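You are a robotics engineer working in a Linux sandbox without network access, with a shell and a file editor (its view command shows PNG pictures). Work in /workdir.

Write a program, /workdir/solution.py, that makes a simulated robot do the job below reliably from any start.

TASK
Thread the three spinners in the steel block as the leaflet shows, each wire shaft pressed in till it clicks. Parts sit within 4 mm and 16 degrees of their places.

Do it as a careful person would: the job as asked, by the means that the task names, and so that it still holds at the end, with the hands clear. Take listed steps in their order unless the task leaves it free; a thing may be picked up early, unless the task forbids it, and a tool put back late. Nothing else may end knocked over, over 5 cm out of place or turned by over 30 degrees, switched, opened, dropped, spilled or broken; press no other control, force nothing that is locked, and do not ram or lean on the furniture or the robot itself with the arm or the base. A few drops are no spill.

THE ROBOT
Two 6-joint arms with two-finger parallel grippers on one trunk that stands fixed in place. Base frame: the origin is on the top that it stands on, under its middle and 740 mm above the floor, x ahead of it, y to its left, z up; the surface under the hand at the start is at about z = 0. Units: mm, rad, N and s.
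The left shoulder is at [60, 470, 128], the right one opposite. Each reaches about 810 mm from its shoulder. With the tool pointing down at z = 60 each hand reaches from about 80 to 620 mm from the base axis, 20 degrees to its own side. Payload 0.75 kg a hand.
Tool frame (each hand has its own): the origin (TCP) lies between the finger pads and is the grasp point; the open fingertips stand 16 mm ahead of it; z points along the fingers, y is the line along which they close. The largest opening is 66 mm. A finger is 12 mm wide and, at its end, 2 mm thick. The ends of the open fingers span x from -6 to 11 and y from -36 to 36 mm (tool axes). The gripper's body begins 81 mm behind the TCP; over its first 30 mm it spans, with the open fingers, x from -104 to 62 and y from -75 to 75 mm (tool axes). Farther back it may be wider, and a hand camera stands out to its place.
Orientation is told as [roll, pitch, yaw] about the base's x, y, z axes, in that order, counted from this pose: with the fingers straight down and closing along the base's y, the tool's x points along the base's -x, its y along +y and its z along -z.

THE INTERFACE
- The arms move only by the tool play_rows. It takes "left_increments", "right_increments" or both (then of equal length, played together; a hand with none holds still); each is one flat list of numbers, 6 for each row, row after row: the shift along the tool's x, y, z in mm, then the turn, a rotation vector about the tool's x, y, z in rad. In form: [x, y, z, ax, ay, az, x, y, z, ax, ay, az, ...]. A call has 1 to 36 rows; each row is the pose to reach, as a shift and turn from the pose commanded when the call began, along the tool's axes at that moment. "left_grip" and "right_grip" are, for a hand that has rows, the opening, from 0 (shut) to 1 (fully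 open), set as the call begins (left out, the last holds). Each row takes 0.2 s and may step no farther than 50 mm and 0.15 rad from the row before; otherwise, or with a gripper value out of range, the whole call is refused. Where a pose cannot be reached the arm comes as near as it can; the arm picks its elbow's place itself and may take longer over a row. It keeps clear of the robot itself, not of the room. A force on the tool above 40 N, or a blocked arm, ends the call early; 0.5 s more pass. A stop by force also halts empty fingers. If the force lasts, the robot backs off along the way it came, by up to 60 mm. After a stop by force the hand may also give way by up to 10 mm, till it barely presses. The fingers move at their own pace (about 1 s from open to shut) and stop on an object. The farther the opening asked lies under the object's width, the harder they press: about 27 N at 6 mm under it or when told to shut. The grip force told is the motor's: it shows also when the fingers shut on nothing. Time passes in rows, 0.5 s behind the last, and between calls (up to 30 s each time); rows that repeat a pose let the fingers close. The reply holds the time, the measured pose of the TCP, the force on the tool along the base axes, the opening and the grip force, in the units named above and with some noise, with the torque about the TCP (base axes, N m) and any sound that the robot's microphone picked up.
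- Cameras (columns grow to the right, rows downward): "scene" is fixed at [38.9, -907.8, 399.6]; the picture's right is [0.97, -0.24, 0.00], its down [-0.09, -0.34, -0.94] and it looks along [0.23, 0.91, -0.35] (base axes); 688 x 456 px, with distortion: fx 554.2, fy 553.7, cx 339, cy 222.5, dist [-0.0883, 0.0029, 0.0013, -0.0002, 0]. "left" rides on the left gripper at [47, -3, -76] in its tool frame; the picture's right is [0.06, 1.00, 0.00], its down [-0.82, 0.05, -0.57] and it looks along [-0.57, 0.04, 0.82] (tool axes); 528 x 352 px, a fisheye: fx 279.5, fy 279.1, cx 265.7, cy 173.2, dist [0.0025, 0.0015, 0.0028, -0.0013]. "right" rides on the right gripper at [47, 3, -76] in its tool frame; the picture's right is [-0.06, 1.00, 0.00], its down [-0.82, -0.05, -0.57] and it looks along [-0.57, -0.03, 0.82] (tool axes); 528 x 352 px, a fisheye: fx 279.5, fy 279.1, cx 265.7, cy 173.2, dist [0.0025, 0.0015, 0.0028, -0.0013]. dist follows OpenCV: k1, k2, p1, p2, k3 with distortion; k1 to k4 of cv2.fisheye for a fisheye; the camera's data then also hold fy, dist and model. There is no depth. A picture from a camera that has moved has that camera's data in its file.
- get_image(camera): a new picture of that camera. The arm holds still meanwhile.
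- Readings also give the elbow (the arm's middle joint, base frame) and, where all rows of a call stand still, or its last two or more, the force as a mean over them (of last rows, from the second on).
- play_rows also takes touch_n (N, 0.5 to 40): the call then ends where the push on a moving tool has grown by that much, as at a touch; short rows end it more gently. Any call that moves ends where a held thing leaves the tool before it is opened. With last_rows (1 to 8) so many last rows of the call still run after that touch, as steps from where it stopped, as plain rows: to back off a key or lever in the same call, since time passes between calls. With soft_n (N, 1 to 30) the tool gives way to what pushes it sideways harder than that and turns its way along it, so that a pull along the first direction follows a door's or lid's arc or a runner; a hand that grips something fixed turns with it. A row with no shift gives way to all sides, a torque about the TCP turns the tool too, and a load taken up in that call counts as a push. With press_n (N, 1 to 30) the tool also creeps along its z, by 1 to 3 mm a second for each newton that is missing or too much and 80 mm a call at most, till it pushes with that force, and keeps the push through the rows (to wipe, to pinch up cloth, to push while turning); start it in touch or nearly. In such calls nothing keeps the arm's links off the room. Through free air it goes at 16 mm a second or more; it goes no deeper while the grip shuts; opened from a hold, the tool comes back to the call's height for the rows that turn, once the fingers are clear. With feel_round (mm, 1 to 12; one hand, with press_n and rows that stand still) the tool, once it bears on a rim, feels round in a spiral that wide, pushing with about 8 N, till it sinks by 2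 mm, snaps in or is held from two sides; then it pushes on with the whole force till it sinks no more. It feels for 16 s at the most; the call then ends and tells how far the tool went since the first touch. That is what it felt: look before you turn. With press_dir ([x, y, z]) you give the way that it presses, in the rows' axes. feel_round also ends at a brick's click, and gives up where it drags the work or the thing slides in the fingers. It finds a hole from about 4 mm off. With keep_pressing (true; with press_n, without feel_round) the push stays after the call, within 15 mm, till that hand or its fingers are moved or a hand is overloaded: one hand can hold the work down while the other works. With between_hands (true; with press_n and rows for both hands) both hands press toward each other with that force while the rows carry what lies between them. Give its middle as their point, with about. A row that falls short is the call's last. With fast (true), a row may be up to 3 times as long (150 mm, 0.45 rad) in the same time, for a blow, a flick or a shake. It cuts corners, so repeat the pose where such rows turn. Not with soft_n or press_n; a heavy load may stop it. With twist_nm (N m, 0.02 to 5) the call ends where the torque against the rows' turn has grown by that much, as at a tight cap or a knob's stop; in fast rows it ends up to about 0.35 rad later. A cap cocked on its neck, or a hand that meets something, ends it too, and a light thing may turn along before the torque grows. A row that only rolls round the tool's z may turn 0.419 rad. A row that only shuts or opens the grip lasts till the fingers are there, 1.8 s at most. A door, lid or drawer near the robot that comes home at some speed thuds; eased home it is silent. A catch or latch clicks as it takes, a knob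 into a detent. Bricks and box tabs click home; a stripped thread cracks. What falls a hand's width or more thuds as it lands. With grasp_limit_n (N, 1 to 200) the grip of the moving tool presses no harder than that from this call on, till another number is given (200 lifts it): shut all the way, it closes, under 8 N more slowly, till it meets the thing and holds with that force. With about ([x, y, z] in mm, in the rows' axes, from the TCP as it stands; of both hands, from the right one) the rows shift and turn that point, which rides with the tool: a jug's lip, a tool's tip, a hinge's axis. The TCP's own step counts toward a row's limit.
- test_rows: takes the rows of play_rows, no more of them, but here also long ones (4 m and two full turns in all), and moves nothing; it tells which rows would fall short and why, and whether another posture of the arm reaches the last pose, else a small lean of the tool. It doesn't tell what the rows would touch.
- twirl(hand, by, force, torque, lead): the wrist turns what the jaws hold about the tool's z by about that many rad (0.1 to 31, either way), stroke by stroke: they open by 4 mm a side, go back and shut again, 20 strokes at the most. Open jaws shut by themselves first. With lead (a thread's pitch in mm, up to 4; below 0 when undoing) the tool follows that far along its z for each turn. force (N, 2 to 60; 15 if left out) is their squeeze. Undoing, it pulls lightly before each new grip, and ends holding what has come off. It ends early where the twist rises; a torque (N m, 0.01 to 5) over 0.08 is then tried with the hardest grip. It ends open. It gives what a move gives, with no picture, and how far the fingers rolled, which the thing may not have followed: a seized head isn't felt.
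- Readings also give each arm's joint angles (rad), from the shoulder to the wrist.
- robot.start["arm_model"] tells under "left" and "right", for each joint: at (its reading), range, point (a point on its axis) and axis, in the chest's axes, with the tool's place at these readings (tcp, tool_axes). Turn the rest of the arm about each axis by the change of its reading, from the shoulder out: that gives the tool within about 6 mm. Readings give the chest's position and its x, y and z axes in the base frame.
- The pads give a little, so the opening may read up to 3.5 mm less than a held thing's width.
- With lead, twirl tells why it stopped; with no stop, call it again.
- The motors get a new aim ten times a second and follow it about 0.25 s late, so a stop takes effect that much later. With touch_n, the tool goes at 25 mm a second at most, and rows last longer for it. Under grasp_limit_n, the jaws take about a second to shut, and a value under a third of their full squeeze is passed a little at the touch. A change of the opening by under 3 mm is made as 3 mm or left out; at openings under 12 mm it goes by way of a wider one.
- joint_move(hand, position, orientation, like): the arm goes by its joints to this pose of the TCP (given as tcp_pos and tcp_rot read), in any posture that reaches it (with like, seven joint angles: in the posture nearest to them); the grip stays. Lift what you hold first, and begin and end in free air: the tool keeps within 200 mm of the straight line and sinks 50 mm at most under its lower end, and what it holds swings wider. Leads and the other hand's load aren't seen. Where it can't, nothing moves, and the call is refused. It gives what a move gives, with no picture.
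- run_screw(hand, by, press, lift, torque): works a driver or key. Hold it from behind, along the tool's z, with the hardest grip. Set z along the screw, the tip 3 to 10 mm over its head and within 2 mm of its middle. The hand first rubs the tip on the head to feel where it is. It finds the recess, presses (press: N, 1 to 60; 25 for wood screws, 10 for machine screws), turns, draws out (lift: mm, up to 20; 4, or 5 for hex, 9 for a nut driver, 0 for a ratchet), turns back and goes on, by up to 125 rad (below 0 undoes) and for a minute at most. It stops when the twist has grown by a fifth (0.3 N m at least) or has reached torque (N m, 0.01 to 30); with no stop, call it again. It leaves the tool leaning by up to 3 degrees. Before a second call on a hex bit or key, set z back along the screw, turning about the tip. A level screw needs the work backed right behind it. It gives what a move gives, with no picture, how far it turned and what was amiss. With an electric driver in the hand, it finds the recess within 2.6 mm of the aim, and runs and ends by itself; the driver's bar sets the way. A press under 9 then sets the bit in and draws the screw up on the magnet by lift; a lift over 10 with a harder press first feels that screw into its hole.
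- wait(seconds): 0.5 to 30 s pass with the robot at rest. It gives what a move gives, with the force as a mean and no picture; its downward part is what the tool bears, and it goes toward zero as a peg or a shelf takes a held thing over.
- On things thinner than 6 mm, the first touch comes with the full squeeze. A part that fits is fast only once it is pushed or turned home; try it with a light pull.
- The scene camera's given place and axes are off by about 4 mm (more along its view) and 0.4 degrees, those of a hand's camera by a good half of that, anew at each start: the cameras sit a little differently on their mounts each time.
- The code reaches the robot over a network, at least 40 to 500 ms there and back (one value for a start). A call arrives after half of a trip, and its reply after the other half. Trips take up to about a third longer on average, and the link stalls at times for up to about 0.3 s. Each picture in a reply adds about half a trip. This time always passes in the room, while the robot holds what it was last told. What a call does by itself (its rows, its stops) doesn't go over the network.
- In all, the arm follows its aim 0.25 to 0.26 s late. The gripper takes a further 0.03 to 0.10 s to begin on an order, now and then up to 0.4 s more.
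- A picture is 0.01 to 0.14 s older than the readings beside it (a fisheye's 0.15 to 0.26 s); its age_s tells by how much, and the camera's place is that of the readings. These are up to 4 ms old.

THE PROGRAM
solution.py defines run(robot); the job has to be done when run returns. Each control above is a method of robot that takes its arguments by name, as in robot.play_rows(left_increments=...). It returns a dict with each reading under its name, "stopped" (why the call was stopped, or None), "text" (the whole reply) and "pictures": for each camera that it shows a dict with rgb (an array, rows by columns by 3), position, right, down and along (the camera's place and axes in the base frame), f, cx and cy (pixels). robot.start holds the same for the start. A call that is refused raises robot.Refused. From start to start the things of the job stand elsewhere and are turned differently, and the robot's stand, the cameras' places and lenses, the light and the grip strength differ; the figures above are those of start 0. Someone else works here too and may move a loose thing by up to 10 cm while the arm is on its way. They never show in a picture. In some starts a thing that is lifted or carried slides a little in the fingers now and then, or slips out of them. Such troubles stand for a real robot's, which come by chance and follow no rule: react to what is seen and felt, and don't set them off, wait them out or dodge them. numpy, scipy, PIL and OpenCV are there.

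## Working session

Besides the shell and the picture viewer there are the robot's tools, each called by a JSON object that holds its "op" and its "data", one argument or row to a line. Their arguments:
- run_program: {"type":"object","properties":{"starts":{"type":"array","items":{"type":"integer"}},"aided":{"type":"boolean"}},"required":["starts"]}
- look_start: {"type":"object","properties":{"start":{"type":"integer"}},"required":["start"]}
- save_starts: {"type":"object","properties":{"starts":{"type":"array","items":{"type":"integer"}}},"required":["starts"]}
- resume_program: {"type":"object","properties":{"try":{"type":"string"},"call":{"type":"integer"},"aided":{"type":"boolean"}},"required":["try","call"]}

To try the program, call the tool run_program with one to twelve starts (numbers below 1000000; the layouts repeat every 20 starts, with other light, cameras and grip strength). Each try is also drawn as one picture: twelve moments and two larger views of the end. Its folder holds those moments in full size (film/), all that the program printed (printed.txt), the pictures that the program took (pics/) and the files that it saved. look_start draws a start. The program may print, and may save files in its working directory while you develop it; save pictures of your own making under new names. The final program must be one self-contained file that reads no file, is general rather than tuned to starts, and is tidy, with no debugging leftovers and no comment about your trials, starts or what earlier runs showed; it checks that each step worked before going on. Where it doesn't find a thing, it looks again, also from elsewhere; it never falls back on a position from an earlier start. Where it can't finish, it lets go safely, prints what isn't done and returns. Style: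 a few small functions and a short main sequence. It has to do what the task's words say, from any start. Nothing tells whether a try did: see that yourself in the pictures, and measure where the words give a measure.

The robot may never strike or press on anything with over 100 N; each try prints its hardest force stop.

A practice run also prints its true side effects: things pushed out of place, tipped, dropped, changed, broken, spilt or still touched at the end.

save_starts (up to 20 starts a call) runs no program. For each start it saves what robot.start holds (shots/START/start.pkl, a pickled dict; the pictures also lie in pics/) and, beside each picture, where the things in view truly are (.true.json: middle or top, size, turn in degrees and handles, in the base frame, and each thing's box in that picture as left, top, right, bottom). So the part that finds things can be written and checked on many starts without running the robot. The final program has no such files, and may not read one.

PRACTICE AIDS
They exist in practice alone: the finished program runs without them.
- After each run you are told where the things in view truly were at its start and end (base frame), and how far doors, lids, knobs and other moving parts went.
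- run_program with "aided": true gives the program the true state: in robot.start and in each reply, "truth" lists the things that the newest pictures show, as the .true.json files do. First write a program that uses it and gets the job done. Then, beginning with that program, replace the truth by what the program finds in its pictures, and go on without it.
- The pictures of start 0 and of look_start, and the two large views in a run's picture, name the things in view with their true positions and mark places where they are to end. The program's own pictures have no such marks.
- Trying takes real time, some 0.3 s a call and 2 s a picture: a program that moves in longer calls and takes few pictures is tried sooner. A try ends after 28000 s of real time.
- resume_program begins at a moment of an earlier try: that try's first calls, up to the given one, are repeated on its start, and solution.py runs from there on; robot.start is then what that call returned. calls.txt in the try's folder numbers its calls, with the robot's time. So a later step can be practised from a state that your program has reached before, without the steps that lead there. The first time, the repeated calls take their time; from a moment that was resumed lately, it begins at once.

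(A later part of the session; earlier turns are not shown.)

```bash
cd /workdir && cat src/62_finding.py src/64_bench.py src/66_plan.py
```

```text
# ---------------------------------------------------------------- finding things in the survey's pictures

CELL = 3.0
GROUND = np.mgrid[60:570:CELL, -560:580:CELL].transpose(1, 2, 0)


def from_above(views, height, materials):
    """For each material, a map of how much the pictures agree that it is there at this height."""
    points = np.dstack([GROUND, np.full(GROUND.shape[:2], height)])
    sums, total = np.zeros((len(materials),) + GROUND.shape[:2]), 0.3
    for view in views:
        where = view.pixels(points).astype(np.float32)
        colours = cv2.remap(view.balanced(), where[..., 0], where[..., 1], cv2.INTER_LINEAR)
        weight = cv2.remap(view.uncovered(), where[..., 0], where[..., 1], cv2.INTER_NEAREST) * np.minimum(
            (view.p[2] - height) / np.linalg.norm(points - view.p, axis=-1) + 0.1, 1) ** 4
        sums += [weight * belief(colours, m) for m in materials]
        total = total + weight
    return dict(zip(materials, sums / total))


def pattern_pose(maps, pattern, headings):
    """Where a pattern of patches (material, x range, y range, weight) fits the maps best: position and axes."""
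    grid, best = np.mgrid[-168:169:CELL, -168:169:CELL].transpose(1, 2, 0), []
    for R in about(2, np.radians(headings)):
        x, y = np.moveaxis(grid @ R[:2, :2], -1, 0)
        kernels = {material: 0 for material, *_ in pattern}
        for material, xs, ys, weight in pattern:
            patch = (x > xs[0]) & (x < xs[1]) & (y > ys[0]) & (y < ys[1])
            kernels[material] += patch * weight / patch.sum()
        score = sum(cv2.filter2D(maps[m], -1, k, borderType=cv2.BORDER_CONSTANT) for m, k in kernels.items())
        best.append((score.max(), np.r_[GROUND.reshape(-1, 2)[score.argmax()], 0], R))
    return max(best, key=lambda b: b[0])[1:]


def marks(colour, x):
    """The hole and the coloured label of one station of the block."""
    return [Piece(lathe((4.8, BLOCK_TOP)) + [x, 0, 0], 'hole', 24, faces=UP),
            Piece(grid((x - 25, x + 25), (-27, -19), BLOCK_TOP + 0.4), colour, 40, faces=UP)]


STATIONS = {'purple': -95.0, 'green': 0.0, 'orange': 95.0}
BLOCK_TOP, BOARD_TOP, RACK_TOP = 22.0, 12.0, 30.0
BLOCK = Shape('block', 'steel', [Piece(grid((-130, 130), (-30, 30), (0, BLOCK_TOP)), 'steel', 60, 0.15)]
              + [piece for station in STATIONS.items() for piece in marks(*station)])
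BOARD = Shape('board', 'wooden', [Piece(grid((-110, 110), (-100, 100), (0, BOARD_TOP)), 'wood', 120, 0.3),
                                  Piece(grid((-107, -95), (-45, 45), BOARD_TOP), 'white', 60, faces=UP)])
# x, y and top of the pegs on the left and on the right board, and the places in the rack.
PEGS = {-1: [(x, y, top) for x, top in ((5, 70), (-70, 32)) for y in (-62, 0, 62)],
        1: [(55, y, 78) for y in (-62, 0, 62)] + [(-18, y, 30) for y in (-46, 0, 46)] + [(-70, y, 30) for y in (-69, -23, 23, 69)]}
RACK = [(85.0, y, RACK_TOP + 3) for y in (-62, 0, 62)]


def find_board(views, wood, side):
    own = {'wood': wood * (GROUND[..., 1] * side < 0)}
    pattern = [('wood', (-110, 110), (-100, 100), 2.4), ('wood', (-122, 122), (-112, 112), -2.0)]
    guess = Sighting(BOARD, *pattern_pose(own, pattern, np.arange(-44, 45, 4)))
    return fit(guess, best_views(views, guess.middle, 12), swivel=(1e-3, 1e-3, 0.05))


def find_block(views, before=None):
    pattern = [(colour, (x - 25 - rim, x + 25 + rim), (-27 - rim, -19 + rim), weight)
               for colour, x in STATIONS.items() for rim, weight in ((0, 1.0), (9, -1.0))]
    guess = Sighting(BLOCK, *pattern_pose(from_above(views, BLOCK_TOP, list(STATIONS)), pattern, np.arange(0, 360, 4)))
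    fits = [fit(g, best_views(views, g.middle, 12), swivel=(1e-3, 1e-3, 0.05)) for g in (guess, before) if g]
    return max(fits, key=lambda s: s.match)


def find_leaflet(spots):
    """The slab that the leaflet on its stand fills, from the spots of the calibration that lie on it."""
    spots = spots[(spots[:, 0] > 400) & (spots[:, 2] > 20) & (abs(spots[:, 1]) < 400)]
    rows = np.c_[spots[:, 1:], np.ones(len(spots))]
    plane = least_squares(lambda c: rows @ c - spots[:, 0], [0, 0.57, 480], loss='cauchy').x
    back = unit([1, -plane[0], -plane[1]])
    along = unit(np.cross(UP, back))
    on_it = spots[abs(rows @ plane - spots[:, 0]) < 3]
    y = np.percentile(on_it[:, 1], [0.5, 99.5]).mean()
    return Slab(np.array([plane[0] * y + plane[2], y, 0]) + 100 * back, np.c_[back, along, np.cross(back, along)], (102, 215, 330))


def blobs(maps, radius, count):
    """The middles of the strongest round patches of this radius, in maps of one material at several heights."""
    strength = np.array([cv2.GaussianBlur(m, (0, 0), radius / CELL / 1.6) - cv2.GaussianBlur(m, (0, 0), radius / CELL * 1.3)
                         for m in maps.values()])
    best, height = strength.max(0), np.array(list(maps))[strength.argmax(0)]
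    peaks = (best == ndimage.maximum_filter(best, int(radius / CELL) * 2 + 1)) & (best > 0.02)
    return np.c_[GROUND[peaks], height[peaks]][np.argsort(-best[peaks])][:count]


def find_parts(views, shapes, likely, known):
    """The best sightings of these shapes (one for each entry), off the known things. likely rates a shape at a point."""
    materials = sorted({shape.pieces[0].material for shape in shapes})
    maps, found = {h: from_above(views, h, materials) for h in (8.0, 19.0, 28.0, 40.0)}, []

    def vacant(points):
        return all(thing.depth_of(np.atleast_2d(points)).max() < -1.5 for thing in known + found)

    for shape in sorted(set(shapes), key=lambda s: (s.kind == 'bead', s is SILVER, s is WEIGHT, str(s))):
        main = shape.pieces[0]
        points = blobs({h: m[main.material] for h, m in maps.items()}, np.ptp(main.points[:, 1]) / 2, 60)
        points = [p for p in points if likely(shape, p) and vacant(p) and len(best_views(views, p)) > 1]
        tried = [identify(shape, p, best_views(views, p)) for p in points[:shapes.count(shape) + 3]]
        for seen in sorted(tried, key=lambda s: -s.score * likely(shape, s.middle + 3 * UP)):
            cores = seen.at([piece.points.mean(0) for piece in shape.pieces if piece.hull])
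            if seen.score > 0.05 and vacant(cores) and sum(f.shape is shape for f in found) < shapes.count(shape):
                found.append(seen)
    return found


# ---------------------------------------------------------------- what is known of the table

def upright(thing, height):
    """The same thing, level and at this height."""
    return Sighting(thing.shape, np.r_[thing.p[:2], height], about(2, thing.heading))


class Bench:
    """The two hands, the fixtures, the loose parts and what is on each wire so far."""

    def __init__(self, hands):
        self.hands, self.stacks, self.loose = hands, {colour: [] for colour in STATIONS}, []
        self.views, self.boards, self.block, self.leaflet = [], {}, None, None

    def other(self, hand):
        return self.hands[hand is self.hands[0]]

    def take_stock(self, views):
        """Finds the fixtures and all the parts that aren't threaded yet in the pictures of a survey."""
        wood = from_above(views, BOARD_TOP, ['wood'])['wood']
        self.views, self.boards = views, {side: find_board(views, wood, side) for side in PEGS}
        before, self.block = self.block, find_block(views, self.block)
        for thing in self.threaded():
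            moved = thing.in_frame(before.p, before.R).from_frame(np.r_[self.block.p[:2], before.p[2]], self.block.R)
            thing.p, thing.R = moved.p, moved.R
        wanted = [shape for colour, stack in self.stacks.items()
                  for shape in [step[colour] for step in STEPS if colour in step][len(stack):]]
        racked = [fit(Sighting(WIRE, p, np.eye(3)), best_views(views, p + 50 * UP), 3.0, 0.03) for p in self.boards[-1].at(RACK)]
        wires = sorted(racked, key=lambda w: -w.match)[:wanted.count(WIRE)]
        self.loose = wires + find_parts(views, [s for s in wanted if s is not WIRE], self.likely, wires + self.threaded())

    def likely(self, shape, point):
        """Nil inside the leaflet, the block and the boards' labels, and low far from the board that a shape belongs to."""
        barred = [Slab(board.at((-101, 0, 0)), board.R, (6, 45, BOARD_TOP + 2)) for board in self.boards.values()]
        barred += [self.leaflet, Slab(self.block.p, self.block.R, (130, 30, BLOCK_TOP))]
        home = self.boards[1 if shape.kind in ('bead', 'blade') else -1]
        return all(slab.gap(point) > 0 for slab in barred) * (1.0 if np.linalg.norm(point - home.p) < 280 else 0.4)

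    def level(self):
        """Tilts and lifts the frame so that the things rest at the known heights of table, boards, pegs and rack."""
        feet = [self.block.p] + [board.at((-101, 0, 0)) for board in self.boards.values()]
        for thing in self.loose:
            points = thing.at(thing.shape.points)
            foot = points[points[:, 2].argmin()]
            rests = np.array([RACK_TOP] if thing.shape is WIRE else [0, BOARD_TOP, 20.0])
            feet.append(foot - UP * rests[abs(foot[2] - self.block.p[2] - rests).argmin()])
        rows = np.c_[np.array(feet)[:, :2], np.ones(len(feet))]
        plane = least_squares(lambda c: rows @ c - np.array(feet)[:, 2], [0, 0, self.block.p[2]], loss='cauchy').x
        p, R = plane[2] * UP, turn([plane[1], -plane[0], 0])
        for arm in (hand.arm for hand in self.hands):
            arm.shoulder, arm.axes = (arm.shoulder - p) @ R, R.T @ arm.axes
        for view in self.views:
            view.locate()
        self.loose = [thing.in_frame(p, R) for thing in self.loose]
        self.block = upright(self.block.in_frame(p, R), 0)
        self.boards = {side: upright(board.in_frame(p, R), 0) for side, board in self.boards.items()}

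    def threaded(self):
        return [thing for stack in self.stacks.values() for thing in stack]

    def hole(self, colour):
        return self.block.at((STATIONS[colour], 0, BLOCK_TOP))

    def room(self, hand, but=None):
        """What this hand has to keep clear of, leaving out one thing."""
        balls = [thing.balls for thing in self.loose + self.threaded() if thing is not but]
        balls += [rod(board.at((x, y, BOARD_TOP)), board.at((x, y, top - 3.5)), 3.5)
                  for side, board in self.boards.items() for x, y, top in PEGS[side]]
        slabs = [Slab(board.p, board.R, (110, 100, BOARD_TOP)) for board in self.boards.values()]
        slabs += [Slab(self.boards[-1].at((84, 0, 0)), self.boards[-1].R, (13, 86, RACK_TOP)),
                  Slab(self.block.p, self.block.R, (130, 30, BLOCK_TOP)), self.leaflet]
        return Room(hand, self.other(hand), balls, slabs)


# ---------------------------------------------------------------- choosing grasps and postures

class Site:
    """Where a kind of thing can be held: its width there, the ends of the line on which the pads touch, and a cost."""

    def __init__(self, width, low, high, cost=0.0, force=200.0):
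        self.width, self.touch, self.cost, self.force = width, np.linspace(low, high, 6), cost, force
        self.middle = self.touch.mean(0)


SITES = {'wire': [Site(7.5, 4 * UP, 4 * UP)],
         'skirt': [Site(15.0, 37 * UP, 46 * UP), Site(29.6, 8 * UP, 14 * UP, 6.0, 8.0)],
         'weight': [Site(14.0, 5 * UP, 12 * UP)],
         'bead': [Site(13.0, 6 * UP, 6 * UP)],
         'blade': [Site(9.0, 3 * UP, 13 * UP), Site(33.4, (20.5, 0, -12.5), (22.0, 0, -15.5), 4.0, 12.0)]}
# The height on each kind's axis that has to meet the hole or the wire's tip.
MOUTH = {'wire': EYE_END, 'skirt': 34.0, 'weight': 0.0, 'bead': 0.0, 'blade': 0.0}
SKIRT_SEAT = 8.0


class Held(Sighting):
    """A thing in a hand, told in the tool's frame."""

    def __init__(self, thing, site):
        super().__init__(thing.shape, thing.p, thing.R)
        self.site, self.score = site, thing.score

    def tool_pose(self, foot, axes):
        """The TCP and the tool's axes that put the thing in this pose."""
        R = axes @ self.R.T
        return foot - R @ self.p, R

    def load(self):
        """A few points spread over the thing."""
        points = self.balls[:, :3] if self.shape is not WIRE else np.vstack([self.balls[:, :3], self.at(EYE_END * UP)])
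        return points[np.unique(points // 9, axis=0, return_index=True)[1]]


def seat_of(bench, colour, shape):
    """Where the foot of the next thing at this station is to end."""
    stack = bench.stacks[colour]
    if shape is WIRE:
        return bench.hole(colour) + 3 * UP
    if shape.kind == 'skirt':
        return stack[0].at((0, 0, SKIRT_SEAT))
    top = stack[-1].p[2] + max(piece.points[:, 2].max() for piece in stack[-1].shape.pieces if piece.hull)
    return stack[0].at((0, 0, top - stack[0].p[2]))


def entry_of(bench, colour, shape):
    """The point that the mouth of the next thing at this station has to pass."""
    return bench.hole(colour) if shape is WIRE else bench.stacks[colour][0].at((0, 0, WIRE_TIP))


def room_cost(room, q, opening, least=0.6):
    """The cost of how little room each posture leaves; infinite where there is too little."""
    fine, cost = room.hand.arm.allows(q, 0.06), np.full(len(q), np.inf)
    if fine.any():
        front, rest = room.gaps(q[fine], opening)
        cost[fine] = np.where((front > least) & (rest > 4), short_of(front, 3.0, 1.6) + short_of(rest, 14, 6), np.inf)
    return cost


def descents(bench, room, colour, held, headings):
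    """For each heading of a held thing over its station: a cost, and how far above its seat the hand has to let go."""
    kind, arm = held.shape.kind, room.hand.arm
    seat, entry = seat_of(bench, colour, held.shape), entry_of(bench, colour, held.shape)
    fall = entry[2] - seat[2] - MOUTH[kind]
    above = np.r_[fall + max(MOUTH[kind], 0) + 20, np.maximum(fall - 7, 0) * np.array([1, 0.7, 0.45, 0.25, 0.12]), 3, 1]
    q = arm.inverse(*held.tool_pose((seat + above[:, None] * UP)[:, None], about(2, headings)))
    costs = np.full(q.shape[:2], np.inf)
    for k in range(len(above)):
        going = np.isfinite(costs[k - 1]) & (abs(q[k] - q[k - 1]).max(1) < 1.2) if k else np.ones(len(headings), bool)
        costs[k, going] = room_cost(room, q[k, going], held.site.width + 3, -0.5) + arm.strain(q[k, going]) * (1 if k < 2 else 0.3)
    total = np.maximum.accumulate(np.nan_to_num(costs, nan=np.inf, posinf=np.inf))[1:] + above[1:, None] / (0.5 if kind == 'wire' else 12)
    return total.min(0), above[1:][total.argmin(0)]


def heading_error(bench, heading):
    return wrap(heading - bench.block.heading - BLADE_HEADING)


def best_descent(bench, room, colour, held, step=6):
    """The cost, the thing's heading and the height of letting go for the best way to bring it down at its station."""
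    headings = np.radians(np.arange(0, 360, step)) - heading_error(bench, 0.0)
    costs, above = descents(bench, room, colour, held, headings)
    if held.shape.kind == 'blade':
        off = abs(heading_error(bench, headings))
        costs = costs + 0.8 * (off > 0.01) + 0.3 * off
    return costs.min(), headings[costs.argmin()], above[costs.argmin()]


def holds(shape, site):
    """Ways to hold a shape at a site: the TCP and the tool's axes in its frame, a cost, and groups of like ways.

    A wire is held with a corner of the fingertips just above its flange, to press on it there.
    """
    sides = np.arange(0, 360, 10) if shape.kind != 'blade' else (0, 180) if site.cost else np.r_[-20:21:10, 160:201:10]
    if shape is WIRE:
        lean, side, z = grid(np.radians((-50, -45, 45, 50, 55)), np.radians(sides), 16).T
        x = np.where(lean > 0, 8.0, -3.5)
    else:
        lean, side, x, z = grid(np.radians(np.arange(-170, 181, 10)), np.radians(sides), (-5.5, -3, 0, 2.5, 5, 7.5, 10), (8, 10.5, 12.5, 14.5)).T
    R, pad, middle = tool_axes(side, lean), np.c_[x, 0 * x, z], site.middle
    on_pad = pad[:, None] + (site.touch - middle) @ R
    firm = np.clip(np.minimum(7.25 - abs(on_pad[..., 0] - 2.25), 16 - on_pad[..., 2]) / 5, 0, 1).mean(1)
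    cost = site.cost + (shape.kind == 'blade') * 8 * np.sin(side) ** 2
    if shape is not WIRE:
        cost += np.where(firm > 0.15, 5 * (1 - firm) ** 2, np.inf)
    return middle - apply(R, pad), R, cost, lean + 10 * (shape.kind == 'blade') * (np.cos(side) < 0)


def threading_cost(bench, hand, colour):
    """Rates a way of holding a thing by how well it can be seen and brought down at this station."""
    room = bench.room(hand)

    def cost(held):
        lean = np.arctan2(-held.axis[0], -held.axis[2])
        if abs(lean) > 1.95:
            return np.inf
        sight = 0.5 * (lean - 0.5) ** 2 if lean > 0 else 0.4 + 1.2 * min(-2 * lean, 1) + 0.3 * lean ** 2
        return sight + best_descent(bench, room, colour, held, 15)[0]
    return cost


class Grasp:
    def __init__(self, hand, thing, site, p, R, opening, cost):
        self.hand, self.thing, self.site, self.p, self.R, self.opening, self.cost = hand, thing, site, p, R, opening, cost


def plan_grasp(bench, hand, thing, onward, near=None, limit=np.inf):
    """The best grasp of a thing that costs less than the limit, or None.

    onward rates each way of holding it for what is to follow; near are tool axes to keep to.
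    """
    arm, room, best = hand.arm, bench.room(hand), None
    room.sunk = np.clip(-room.to_slabs(thing.at(thing.shape.points)).min(), 0, 3)
    if thing.shape.kind != 'blade' and thing.axis[2] < 0.99:
        level = unit(np.cross(UP, thing.axis))
        thing.R = np.c_[np.cross(level, thing.axis), level, thing.axis]
    for site in SITES[thing.shape.kind]:
        local_p, local_R, cost, group = holds(thing.shape, site)
        p, R = thing.at(local_p), thing.R @ local_R
        q = arm.inverse(p, R)
        cost = cost + arm.strain(q) + 6 * R[:, 2, 1] ** 2 + 0.4 * R[:, 2, 0] ** 2
        if near is not None:
            cost += np.minimum(4 * np.linalg.norm(rotvec(R @ near.T), axis=1), 1.0)
        cost[~(arm.allows(q, 0.08) & (R[:, 2, 2] < -0.3) & (cost < limit))] = np.inf
        for value in np.unique(group[np.isfinite(cost)]):
            k = np.flatnonzero(group == value)[cost[group == value].argmin()]
            cost[group == value] += onward(Held(thing.in_frame(p[k], R[k]), site))
        order = np.argsort(cost)
        for first in range(0, len(order), 150):
            some = order[first:first + 150]
            some = some[cost[some] < limit]
            if not len(some):
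                break
            own = ((thing.balls[:, :3] - p[some, None]) @ R[some]).astype(np.float32)
            some = some[np.min([solid.gap(own, site.width + 2).min(1) for solid in GRIPPER], 0) > 0]
            for slack, extra in ((13.0, 0.0), (8.0, 0.8)):
                total = cost[some] + extra + approach_cost(room, p[some], R[some], site.width + slack)
                if total.min(initial=np.inf) < limit:
                    k, limit = some[total.argmin()], total.min()
                    best = Grasp(hand, thing, site, p[k], R[k], site.width + slack, limit)
    return best


def approach_cost(room, p, R, opening):
    """The cost of the tightest place on the way along the fingers to each pose."""
    worst = np.zeros(len(p))
    for back in (0, 8, 16, 26):
        going = np.isfinite(worst)
        q = room.hand.arm.inverse(p[going] - back * R[going, :, 2], R[going])
        worst[going] = np.maximum(worst[going], room_cost(room, q, opening))
    return worst


def viewing_costs(room, points, p, R):
    """Joint angles for these tool poses, and how poorly and how unsafely the camera sees some points from each."""
    hand, (eye, axes) = room.hand, room.hand.mount()
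    q, load = hand.arm.inverse(p, R), hand.held and hand.held.load()
    local = (points - p[:, None]) @ R - eye
    rays, away = unit(local), np.linalg.norm(local, axis=-1)
    seen = (abs(hand.lens.pixels(local @ axes) - hand.lens.centre) < [235, 155]).all(-1)
    seen &= np.min([finger.hit(eye, rays, hand.opening, 2.0) for finger in FINGERS], 0) > away
    if load is not None:
        seen &= (((load - eye) ** 2).sum(1) - (rays @ (load - eye).T) ** 2).min(-1) > (LOAD_RADIUS + 3) ** 2
    gap = room.room_at(q, hand.opening, load)
    cost = np.where(gap > 5, 6 * (1 - seen.mean(1)) + away.mean(1) / 50 + short_of(gap, 14, 7) + hand.arm.strain(q), np.inf)
    if np.isinf(cost.min()):
        raise Stopped('no place to look from')
    return q, cost


def viewpoints_beside(room, points, p, R):
    """Two postures near a pose and with its axes, from which some points are seen from different sides."""
    aside = unit(R[:, 1] * [1, 1, 0])
    offsets = grid(np.arange(-60, 61, 20), np.arange(-48, 49, 12), (-30, -15, 0, 15, 35, 60, 100))
    places = p + offsets @ np.array([np.cross(aside, UP), aside, UP])
    q, cost = viewing_costs(room, points, places, R)
    cost = cost + np.linalg.norm(offsets, axis=1) / 70
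    eyes = places + R @ room.hand.mount()[0] - points.mean(0)
    x, y, _ = unit(eyes).T
    apart, round_it = cdist(unit(eyes), unit(eyes)), abs(np.outer(x, y) - np.outer(y, x))
    pairs = cost[:, None] + cost + short_of(apart, 0.55, 0.15) + short_of(round_it, 0.25, 0.1)
    return sorted(q[list(np.unravel_index(pairs.argmin(), pairs.shape))], key=lambda q: np.linalg.norm(q - room.hand.joints))


def side_view(room, thing):
    """A tool pose near the present posture for a picture of a thing from the side, as joint angles."""
    heading, lean, y, z = grid(np.radians(np.arange(0, 360, 15)), np.radians((20, 35, 50)), (-10, 10), (38, 60)).T
    R = tool_axes(heading, lean)
    q, cost = viewing_costs(room, few(thing.balls), thing.middle - apply(R, np.c_[0 * y + 15, y, z]), R)
    return q[np.argmin(cost + np.linalg.norm(np.nan_to_num(q) - room.hand.joints, axis=1) + (lean - 0.8) ** 2)]


def few(balls):
    return balls[::len(balls) // 25 + 1, :3]
```

```bash
cd /workdir && cat src/70_picking.py src/72_threading.py src/80_job.py; cat dev/dry.py dev/pts.py dev/show.py
```

```text
# ---------------------------------------------------------------- picking up and laying down

CLOSE_BLURS = (8, 6, 4, 3, 2, 1.5, 1, 1)
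LEAST_SCORE = 0.07
BACK_OFF = 26.0


def sharpen(thing, views):
    """Updates a thing's pose from close pictures."""
    shape, standing = thing.shape, thing.axis[2] > 0.98
    swivel = 0.2 if not standing else 0.06 if shape.kind == 'skirt' else 0.003
    if standing and shape.kind != 'skirt':
        thing.R = upright(thing, 0).R
    seen = best_fit([thing], views, shift=6.0, swivel=swivel, blurs=CLOSE_BLURS)
    if seen.score < 0.25:
        guesses = [Sighting(shape, thing.p + shift, thing.R) for shift in grid((-7, 0, 7), (-7, 0, 7), 0)]
        seen = best_fit(guesses + [identify(shape, thing.middle, views)], views, shift=6.0, swivel=swivel, blurs=CLOSE_BLURS)
    note('  sharpen', shape, 'score %.2f match %.2f' % (seen.score, seen.match), 'moved', seen.middle - thing.middle, 'turned %.1f' % np.degrees(np.linalg.norm(rotvec(seen.R @ thing.R.T))), 'tilt %.1f' % np.degrees(np.arccos(min(seen.axis[2], 1))), 'low %.1f' % seen.at(shape.points)[:, 2].min(), fits=[(seen, views)])  #D
    if seen.score < LEAST_SCORE:
        raise Stopped(f'the {shape} is not where it was')
    thing.p, thing.R = seen.p, seen.R


def sight_held(hand, views):
    """Updates the pose of the thing in the fingers. One camera hardly sees it swing, so that takes clear evidence."""
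    held, views = hand.held, [view.in_hand() for view in views]
    up, pads = unit(hand.pose[1][2] * [1, 0, 1]), held.at(held.site.middle)
    options = dict(axes=np.c_[np.cross([0, 1, 0], up), [0, 1, 0], up], blurs=CLOSE_BLURS, pivot=held.site.middle)
    seen = best_fit([held], views, shift=(0.05, 0.6, 2.0), swivel=(0.04, 0.003, 0.1), **options)
    guesses = [Sighting(held.shape, pads + R @ (held.p - pads) - drop * up, R @ held.R)
               for R in about(1, np.radians((-50, -25, 0, 25, 50))) for drop in (0, 4)]
    other = best_fit(guesses, views, shift=(1.0, 0.6, 3.0), swivel=(0.04, 0.3, 0.1), **options)
    note('   loose score %.2f match %.2f' % (other.score, other.match), 'moved', (other.at(held.site.middle) - pads) @ options['axes'], 'turned', np.degrees(rotvec(other.R @ held.R.T)) @ options['axes'])  #D
    if other.score > 1.3 * seen.score + 0.02:
        seen = other
    note('  held score %.2f match %.2f' % (seen.score, seen.match), 'moved', (seen.at(held.site.middle) - pads) @ options['axes'], 'turned', np.degrees(rotvec(seen.R @ held.R.T)) @ options['axes'], 'y %.2f' % seen.at(held.site.middle)[1], 'lean %.0f' % np.degrees(np.arctan2(-seen.axis[0], -seen.axis[2])), 'op', hand.opening, fits=[(seen, views)])  #D
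    if hand.opening < 0.3 * held.site.width:
        raise Stopped(f'the {held.shape} has left the fingers')
    hand.held = Held(seen, held.site)


def close_on(bench, grasp):
    """Goes to a planned grasp and shuts the fingers on the thing."""
    hand, back = grasp.hand, -grasp.R[:, 2]
    bench.room(hand).travel(hand.arm.inverse(grasp.p + BACK_OFF * back, grasp.R))
    hand.home_in(grasp.p, grasp.R, back, (17, 9, 4, 0), 0.9)
    hand.grip(0, 6, grasp_limit_n=grasp.site.force)
    note('  shut', hand.opening, 'off', (hand.pose[0] - grasp.p) @ grasp.R, np.degrees(rotvec(grasp.R.T @ hand.pose[1])))  #D
    if not -4 - 0.15 * grasp.site.width < hand.opening - grasp.site.width < 2:
        hand.grip(grasp.opening, 4)
        hand.line(grasp.p + BACK_OFF * back, grasp.R)
        raise Stopped(f'the fingers missed the {grasp.thing.shape}')
    held = Held(grasp.thing.in_frame(*hand.pose), grasp.site)
    note('  in hand y %.1f' % held.at(grasp.site.middle)[1], fits=[(held, [])])  #D
    held.p[1] -= held.at(grasp.site.middle)[1]
    return held


def look_and_plan(bench, grasp, onward):
    """Looks at a thing from beside its grasp and plans the grasp anew."""
    hand, thing, views = grasp.hand, grasp.thing, []
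    for _ in range(3):
        hand.grip(grasp.opening, 3)
        room = bench.room(hand)
        views += room.pictures_from(viewpoints_beside(room, few(thing.balls), grasp.p - grasp.R @ (10, 0, 32), grasp.R))
        sharpen(thing, views)
        before, grasp = grasp, plan_grasp(bench, hand, thing, onward, near=grasp.R)
        if grasp is None:
            raise Stopped(f'no way to grasp the {thing.shape}')
        note('  replanned', grasp)  #D
        if np.linalg.norm(rotvec(grasp.R @ before.R.T)) < 0.4:
            break
    if grasp.opening != before.opening:
        hand.grip(grasp.opening, 4)
    return grasp


def pick_up(bench, grasp, onward):
    """Takes a loose thing and lifts it off whatever it is on."""
    grasp = look_and_plan(bench, grasp, onward)
    hand, thing = grasp.hand, grasp.thing
    hand.held = close_on(bench, grasp)
    bench.loose.remove(thing)
    balls = bench.room(hand).balls
    through = balls[np.linalg.norm(balls[:, :2] - thing.p[:2], axis=1) < 5]
    lift = max((through[:, 2] + through[:, 3]).max(initial=0) - thing.p[2] + 14, 32)
    hand.line(hand.pose[0] + lift * UP, grasp.R, step=7)
    sight_held(hand, [hand.look()])


def resting_places(bench, hand):
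    """Poses on the bare table for the held thing, the likely best first: in free room, its top toward the shoulder."""
    held, room, arm = hand.held, bench.room(hand), hand.arm
    spots = grid(np.arange(150, 480, 30), np.arange(-480, 481, 30), 8)
    free = np.min([room.to_balls(spots, room.balls)] + [slab.gap(spots) for slab in room.slabs], 0)
    way = (arm.shoulder - spots)[:, :2]
    cost = short_of(free, 70, 20) + ((np.linalg.norm(way, axis=1) - 390) / 80) ** 2
    places = []
    for k in np.argsort(np.where(free > 35, cost, np.inf))[:14]:
        for tilt, _ in RESTS[held.shape.kind] + [(90, 0)] * (held.shape.kind == 'bead'):
            swerve = np.radians(np.arange(-180, 180, 20))
            axes = about(2, np.arctan2(way[k, 1], way[k, 0]) + swerve + np.pi * (tilt < 0)) @ about(1, np.radians(tilt))
            middle = spots[k] * [1, 1, 0] + (1.5 - ((held.shape.points - held.shape.middle) @ axes[0, 2]).min()) * UP
            feet = middle - apply(axes, held.shape.middle)
            q = arm.inverse(*held.tool_pose(feet, axes))
            total = cost[k] + room_cost(room, q, held.site.width + 8, -2.0) + arm.strain(q) + (tilt != 0) * (1 + 2 * swerve ** 2)
            places += [(total[j], Sighting(held.shape, feet[j], axes[j])) for j in np.flatnonzero(np.isfinite(total))]
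    return [place for _, place in sorted(places, key=lambda pair: pair[0])]


def lay_down(bench, hand, rate=None):
    """Puts the held thing on the bare table; rate gives the cost of going on from a place."""
    held, places = hand.held, resting_places(bench, hand)
    if not places:
        raise Stopped(f'no place to lay the {held.shape} down')
    place = min(places[:12:2], key=rate) if rate else places[0]
    p, R = held.tool_pose(place.p, place.R)
    note('  lay down', place.p, 'tilt %.0f' % np.degrees(np.arccos(place.axis[2])))  #D
    bench.room(hand).travel(hand.arm.inverse(p + 25 * UP, R))
    for above in (12, 5, 0):
        hand.line(p + above * UP, R, step=4, learn=above > 0)
    bench.loose.append(held.from_frame(*hand.pose))
    let_go(hand, p - BACK_OFF * R[:, 2])


def let_go(hand, away):
    """Opens the fingers and draws the TCP back to this point."""
    held, hand.held = hand.held, None
    hand.grip(held.site.width + 10, 4)
    hand.line(away, step=7)


def best_grasp(bench, things, onward):
    """The best grasp of any of these things, with the nearer hand if that does well; onward gives a hand's rating."""
    best = None
    for hand in sorted(bench.hands, key=lambda h: min(np.linalg.norm(t.p - h.arm.shoulder) for t in things)):
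        if best is None or best.cost > 5:
            for thing in things:
                best = plan_grasp(bench, hand, thing, onward(hand), limit=best.cost if best else 25) or best
    return best


def fetch(bench, colour, shape):
    """Gets a thing into a hand in a way that lets it be threaded; one that lies awkwardly is laid elsewhere first."""
    def onward(hand):
        return threading_cost(bench, hand, colour)

    def rate(place):
        grasp = best_grasp(bench, [place], onward)
        return grasp.cost if grasp else np.inf

    for worst in (7.0, 11.0, 25.0):
        things = [thing for thing in bench.loose if thing.shape is shape]
        if not things:
            raise Stopped(f'no {shape} in sight')
        grasp = best_grasp(bench, things, onward)
        note(' plan', grasp)  #D
        shift = None if grasp and grasp.cost < worst else best_grasp(bench, things, lambda hand: lambda held: 0.0)
        if shift and not (grasp and grasp.cost < shift.cost + 2):
            note(' shift', shift)  #D
            pick_up(bench, shift, lambda held: 0.0)
            lay_down(bench, shift.hand, rate)
            bench.room(shift.hand).travel(parked(shift.hand))
        elif grasp:
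            pick_up(bench, grasp, onward(grasp.hand))
            return grasp.hand
        else:
            break
    raise Stopped(f'no way to grasp the {shape}')


# ---------------------------------------------------------------- threading

JOINT_STIFFNESS = np.array([60.0, 200, 400, 20, 135, 10]) * 1e3
# Where to try, ahead of and beside the place that the pictures give.
SEARCH = [(0, 0), (0, 0), (1.6, 0), (-1.6, 0), (3.2, 0), (-3.2, 0), (0, 1.6), (0, -1.6)]


def target_of(bench, colour):
    """What to look for at a station: its hole and label, or the free end of its wire."""
    if not bench.stacks[colour]:
        return Sighting(Shape('hole', colour, marks(colour, STATIONS[colour])), bench.block.p, bench.block.R)
    wire = bench.stacks[colour][0]
    bare = max(seat_of(bench, colour, WEIGHT)[2] - wire.p[2] + 1, WIRE_TIP - 50)
    return Sighting(Shape('tip', colour, [Piece([bare * UP, WIRE_TIP * UP], 'steel', 30)]), wire.p, wire.R)


def plan_descent(bench, hand, colour):
    """The held thing's axes on the way down at this station, and how far above its seat to let go."""
    cost, heading, above = best_descent(bench, bench.room(hand), colour, hand.held)
    note('  descent cost %.1f heading %.0f above %.0f' % (cost, np.degrees(heading_error(bench, heading)), above))  #D
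    if np.isinf(cost):
        raise Stopped(f'no way to bring the {hand.held.shape} down as it is held')
    return about(2, heading), above


def take_aim(bench, hand, colour, axes):
    """Looks at the station from two sides, and updates its place and that of the thing in the fingers."""
    room, shape, target = bench.room(hand), hand.held.shape, target_of(bench, colour)
    p, R = hand.held.tool_pose(entry_of(bench, colour, shape) + (12 - min(MOUTH[shape.kind], 0)) * UP, axes)
    points = target.at(target.shape.pieces[0].points[::6] if shape is WIRE else np.linspace(*target.shape.points, 6))
    views = room.pictures_from(viewpoints_beside(room, points, p, R))
    sight_held(hand, views)
    views = [view.without(hand.held) for view in views]
    seen = fit(target, views, (3.0, 3.0, 0.7 if shape is WIRE else 0.01), (1e-3, 1e-3, 0.02), CLOSE_BLURS)
    note('  target match %.2f' % seen.match, 'moved', seen.middle - target.middle, 'spread', seen.spread[:3], fits=[(seen, views)])  #D
    if seen.match < 0.2 or seen.spread[:2].max() > 1.0:
        raise Stopped(f'the {colour} {target.shape.kind} is not where it was')
    if shape is WIRE:
        bench.block = upright(Sighting(BLOCK, seen.p, seen.R), seen.p[2])
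    for thing in bench.stacks[colour]:
        thing.p = thing.p + (seen.middle - target.middle) * [1, 1, 0]


def enter(hand, mouth, axes):
    """Lowers the mouth of the held thing through this point; tells whether it went in, and rises again if not."""
    p, R = hand.held.tool_pose(mouth - MOUTH[hand.held.shape.kind] * UP, axes)
    hand.home_in(p + 2.5 * UP, R, UP, (8, 3.5, 0), 0.7)
    note('  hover', hand.pose[0] - p)  #D
    for depth in (1.5, 4.5, 8):
        hand.line(p - depth * UP, R, step=1.6, learn=False)
        note('   depth', depth, hand.pose[0] - p + depth * UP)  #D
        if np.linalg.norm(hand.pose[0] - p + depth * UP) > (3.6 if hand.held.shape is WIRE else 2.6):
            break
    else:
        sight_held(hand, [hand.look()])
        thing = hand.held.from_frame(*hand.pose)
        note('   apart', np.cross(mouth - thing.p, thing.axis))  #D
        if np.linalg.norm(np.cross(mouth - thing.p, thing.axis)) < 3.2 and thing.axis[2] > 0.97:
            return True
    hand.line(p + (14 + max(MOUTH[hand.held.shape.kind], 0)) * UP, R, step=4, learn=False)
    return False


def press_home(hand):
    """Pushes straight down, ever harder, till the wire clicks; the joints are loaded in step so that the hand stays put."""
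    rest, (p, R), idle = hand.aim, hand.pose, hand.force
    per_newton, drift = -hand.arm.jacobian(hand.joints)[2] / JOINT_STIFFNESS, np.zeros(6)
    for push in range(4, 50, 3):
        aim = rest + push * per_newton + drift
        hand.send([(hand.aim + aim) / 2, aim, aim])
        note('   push', push, hand.pose[0] - p, np.degrees(rotvec(hand.pose[1] @ R.T)), 'F', hand.force - idle, 'raw %.0f' % np.linalg.norm(hand.force), hand.clicked)  #D
        if hand.clicked or np.linalg.norm(hand.force) > 35:
            break
        drift += 0.8 * np.nan_to_num(hand.arm.inverse(np.r_[p[:2], hand.pose[0][2]], R) - hand.joints)
    hand.send(np.linspace(hand.aim, hand.q + hand.lag.mean(0), 4)[1:])


def put_on(bench, hand, colour):
    """Brings the held thing onto its wire, or a wire into its hole, lowers it to its seat and lets go."""
    shape = hand.held.shape
    for k, (ahead, aside) in enumerate(SEARCH):
        axes, above = plan_descent(bench, hand, colour)
        if k < 2 or k % 2 == 0:
            take_aim(bench, hand, colour, axes)
            axes, above = plan_descent(bench, hand, colour)
        entry, kind = entry_of(bench, colour, shape), shape.kind
        p, R = hand.held.tool_pose(entry + (max(18, 8 + MOUTH[kind]) - MOUTH[kind]) * UP, axes)
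        bench.room(hand).travel(hand.arm.inverse(p, R))
        hand.clicked = False
        if enter(hand, entry + ahead * unit(np.cross(R[:, 1], UP)) + aside * R[:, 1], axes):
            break
        sight_held(hand, [hand.look()])
    else:
        raise Stopped(f'the {shape} does not go in')
    start, seat = hand.pose[0], seat_of(bench, colour, shape)
    p = start + seat + above * UP - hand.held.from_frame(*hand.pose).p
    p[:2] = start[:2]
    hand.line(p + 3 * UP if start[2] > p[2] + 6 else start, R, step=7, learn=False)
    hand.line(p, R, step=2, learn=False)
    note('  seated', hand.pose[0] - p, hand.opening)  #D
    if shape is WIRE:
        press_home(hand)
        let_go(hand, hand.pose[0] - BACK_OFF * R[:, 2])
    else:
        let_go(hand, start + 26 * UP)


def on_station(bench, hand, colour, shape):
    """Looks for a shape at a station, on its seat or anywhere above it."""
    seat, views = seat_of(bench, colour, shape), []
    top = seat[2] if shape is WIRE else entry_of(bench, colour, shape)[2] - MOUTH[shape.kind]
    headings = np.radians(np.arange(0, 360, 30 if shape.kind == 'blade' else 360)) - heading_error(bench, 0.0)
    for heights in ([seat[2]], np.arange(seat[2], top + 6, 6)):
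        room, spot = bench.room(hand), Sighting(shape, seat + (np.mean(heights) - seat[2]) * UP, about(2, headings[0]))
        room.balls = np.vstack([room.balls, rod(spot.p, np.r_[seat[:2], top + 5], 6)] + [Sighting(shape, seat, R).balls[::3] for R in about(2, headings)])
        p, R = hand.arm.forward(side_view(room, spot))[:2]
        views += room.pictures_from(viewpoints_beside(room, few(spot.balls), p, R))
        guesses = [Sighting(shape, np.r_[seat[:2], z], R) for z in heights for R in about(2, headings)]
        rough = sorted((fit(g, views, (1, 1, 5), (0.05, 0.05, 0.3), (8, 5, 3, 1.5)) for g in guesses), key=lambda s: -s.match)
        seen = best_fit(rough[:4], views, shift=(1, 1, 5), swivel=(0.05, 0.05, 0.3), blurs=(3, 2, 1.5, 1, 1))
        note('  on station score %.2f match %.2f' % (seen.score, seen.match), 'off', seen.p - seat, 'tilt %.1f' % np.degrees(np.arccos(min(seen.axis[2], 1))), 'heading %.1f' % np.degrees(heading_error(bench, seen.heading)), fits=[(seen, views)])  #D
        if seen.score > 1.5 * LEAST_SCORE and np.linalg.norm((seen.p - seat)[:2]) < 4:
            return seen
    return None


# ---------------------------------------------------------------- the job

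def get_ready(bench):
    """Surveys the table, calibrates both arms on its pictures and finds the things."""
    for hand in bench.hands:
        hand.sync()
    views = survey(bench.hands)
    spots, misfit = calibrate(bench.hands, views)
    for hand in bench.hands:
        hand.grey = table_grey([view for view in views if view.hand is hand])
    bench.leaflet = find_leaflet(spots)
    bench.take_stock(views)
    bench.level()
    note('ready: misfit %.2f' % misfit, len(spots), len(bench.loose))  #D


def add_part(bench, colour, shape):
    hand = fetch(bench, colour, shape)
    put_on(bench, hand, colour)
    seen = on_station(bench, hand, colour, shape)
    if seen is None:
        raise Stopped('not on station')
    bench.stacks[colour].append(upright(seen, seen.p[2]) if shape is WIRE else seen)
    bench.room(hand).travel(parked(hand))
"""kinematic dry run of the whole job on surveyed layouts: python3 dry.py 0 1 2 (log in /tmp/dry/log.txt)"""
import sys,os,pickle,time,traceback,numpy as np
os.makedirs('/tmp/dry%s'%sys.argv[1],exist_ok=True); os.chdir('/tmp/dry%s'%sys.argv[1])
sys.path.insert(0,'/workdir/dev')
import lib, fake
S=fake.S
def ffit(g,views,*a,**k):
    s=S['Sighting'](g.shape,g.p,g.R); s.match=s.score=.5; s.spread=np.full(6,.1); return s
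S['fit']=ffit; S['best_fit']=lambda gs,views,**k: ffit(gs[0],views)
S['View'].balanced=lambda s:None; S['View'].without=lambda s,h:s; S['View'].uncovered=lambda s:None
S['Hand'].learn_lag=lambda *a:None
_c=S['close_on']
def close_on(b,g): g.hand.robot.width=g.site.width-1; return _c(b,g)
S['close_on']=close_on
def press(h): h.clicked=True
S['press_home']=press
class R2(fake.Robot):
    def play_rows(s,**k):
        for n in s.q:
            if k.get(n+'_grip')==0: k[n+'_grip']=s.width/66
        return super().play_rows(**k)
for s in map(int,sys.argv[1:]):
    ob,D=lib.offline_bench(s); st=S['state_of']
    r=R2({h.name:lib.parked(h)-h.errors[:6] for h in ob.hands}); hands=S['Hand'](r,'left'),S['Hand'](r,'right'); b=S['Bench'](hands)
    for h,o in zip(ob.hands,hands): h.lag=np.zeros((2,6)); h.aim=o.q; h.lens=o.lens
    S['restore'](b,st(ob)); t=time.time(); S['note']('######## layout',s); out=[]
    for h in hands: h.mounts=[np.median(h.mounts,0)]*2000
    for k,step in enumerate(S['STEPS']):
        for colour in sorted(step,key=lambda c:-np.linalg.norm(b.hole(c)-b.hands[0].arm.shoulder)):
            S['note']('=====',colour,step[colour],'%.0f'%(time.time()-t))
            try: S['add_part'](b,colour,step[colour])
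            except S['Stopped'] as e:
                tb=traceback.extract_tb(e.__traceback__); out.append('%s@%s: %s %s'%(step[colour],colour,e,[f.name for f in tb[2:]])); S['note'](traceback.format_exc())
                sh=step[colour]
                if not any(h.held for h in hands) and sum(x.shape is sh for x in b.loose+b.threaded())==sum(x is sh for st_ in S['STEPS'] for x in st_.values()): b.loose.remove([x for x in b.loose if x.shape is sh][0])
                if len(b.stacks[colour])<=k: b.stacks[colour].append(S['Sighting'](sh,S['seat_of'](b,colour,sh),S['about'](2,-S['heading_error'](b,0.))))
                for h in hands: h.held=None; r.q[h.name]=S['parked'](h)-h.errors[:6]
                for h in hands: h.read(r.reply()); h.aim=h.q
    print(s,'%.0fs calls %d pics %d t %.0f'%(time.time()-t,r.calls,r.pics,r.t),*out,sep='\n   ' if out else ' ',flush=True)
"""pts.py run: checkpoints and their call numbers; also sets dev/resume.txt"""
import sys,pickle
run=sys.argv[1]; open('/workdir/dev/resume.txt','w').write(run)
calls=[(int(l.split()[0]),float(l.split()[1])) for l in open(f'/workdir/runs/{run}/calls.txt') if l[0].isdigit()]
for S in pickle.load(open(f'/workdir/runs/{run}/D.pkl','rb'))['points']:
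    print('t%.0f:n%d:call%d'%(S['t'],sum(map(len,S['stacks'].values())),min(calls,key=lambda c:abs(c[1]-S['t']))[0]),end='  ')
"""show.py run fit-numbers... -> pics/show.png"""
from lib import *
ims=[]
for a in sys.argv[1:]:
    if '_' in a: D=load2(a); continue
    s,vs=D['fitted'](int(a)); mm=max(1.5*np.ptp(s.shape.points,axis=0).max(),45); mm=min(mm,110)
    X=s.middle if s.shape is not WIRE else s.at((0,0,30))
    ims+=[draw(v,s,X,mm,250,'#%s v%d %s'%(a,v.number,s.shape.kind)) for v in vs[-4:]]
mont(ims,'/workdir/pics/show.png',min(len(ims),6),1)
```

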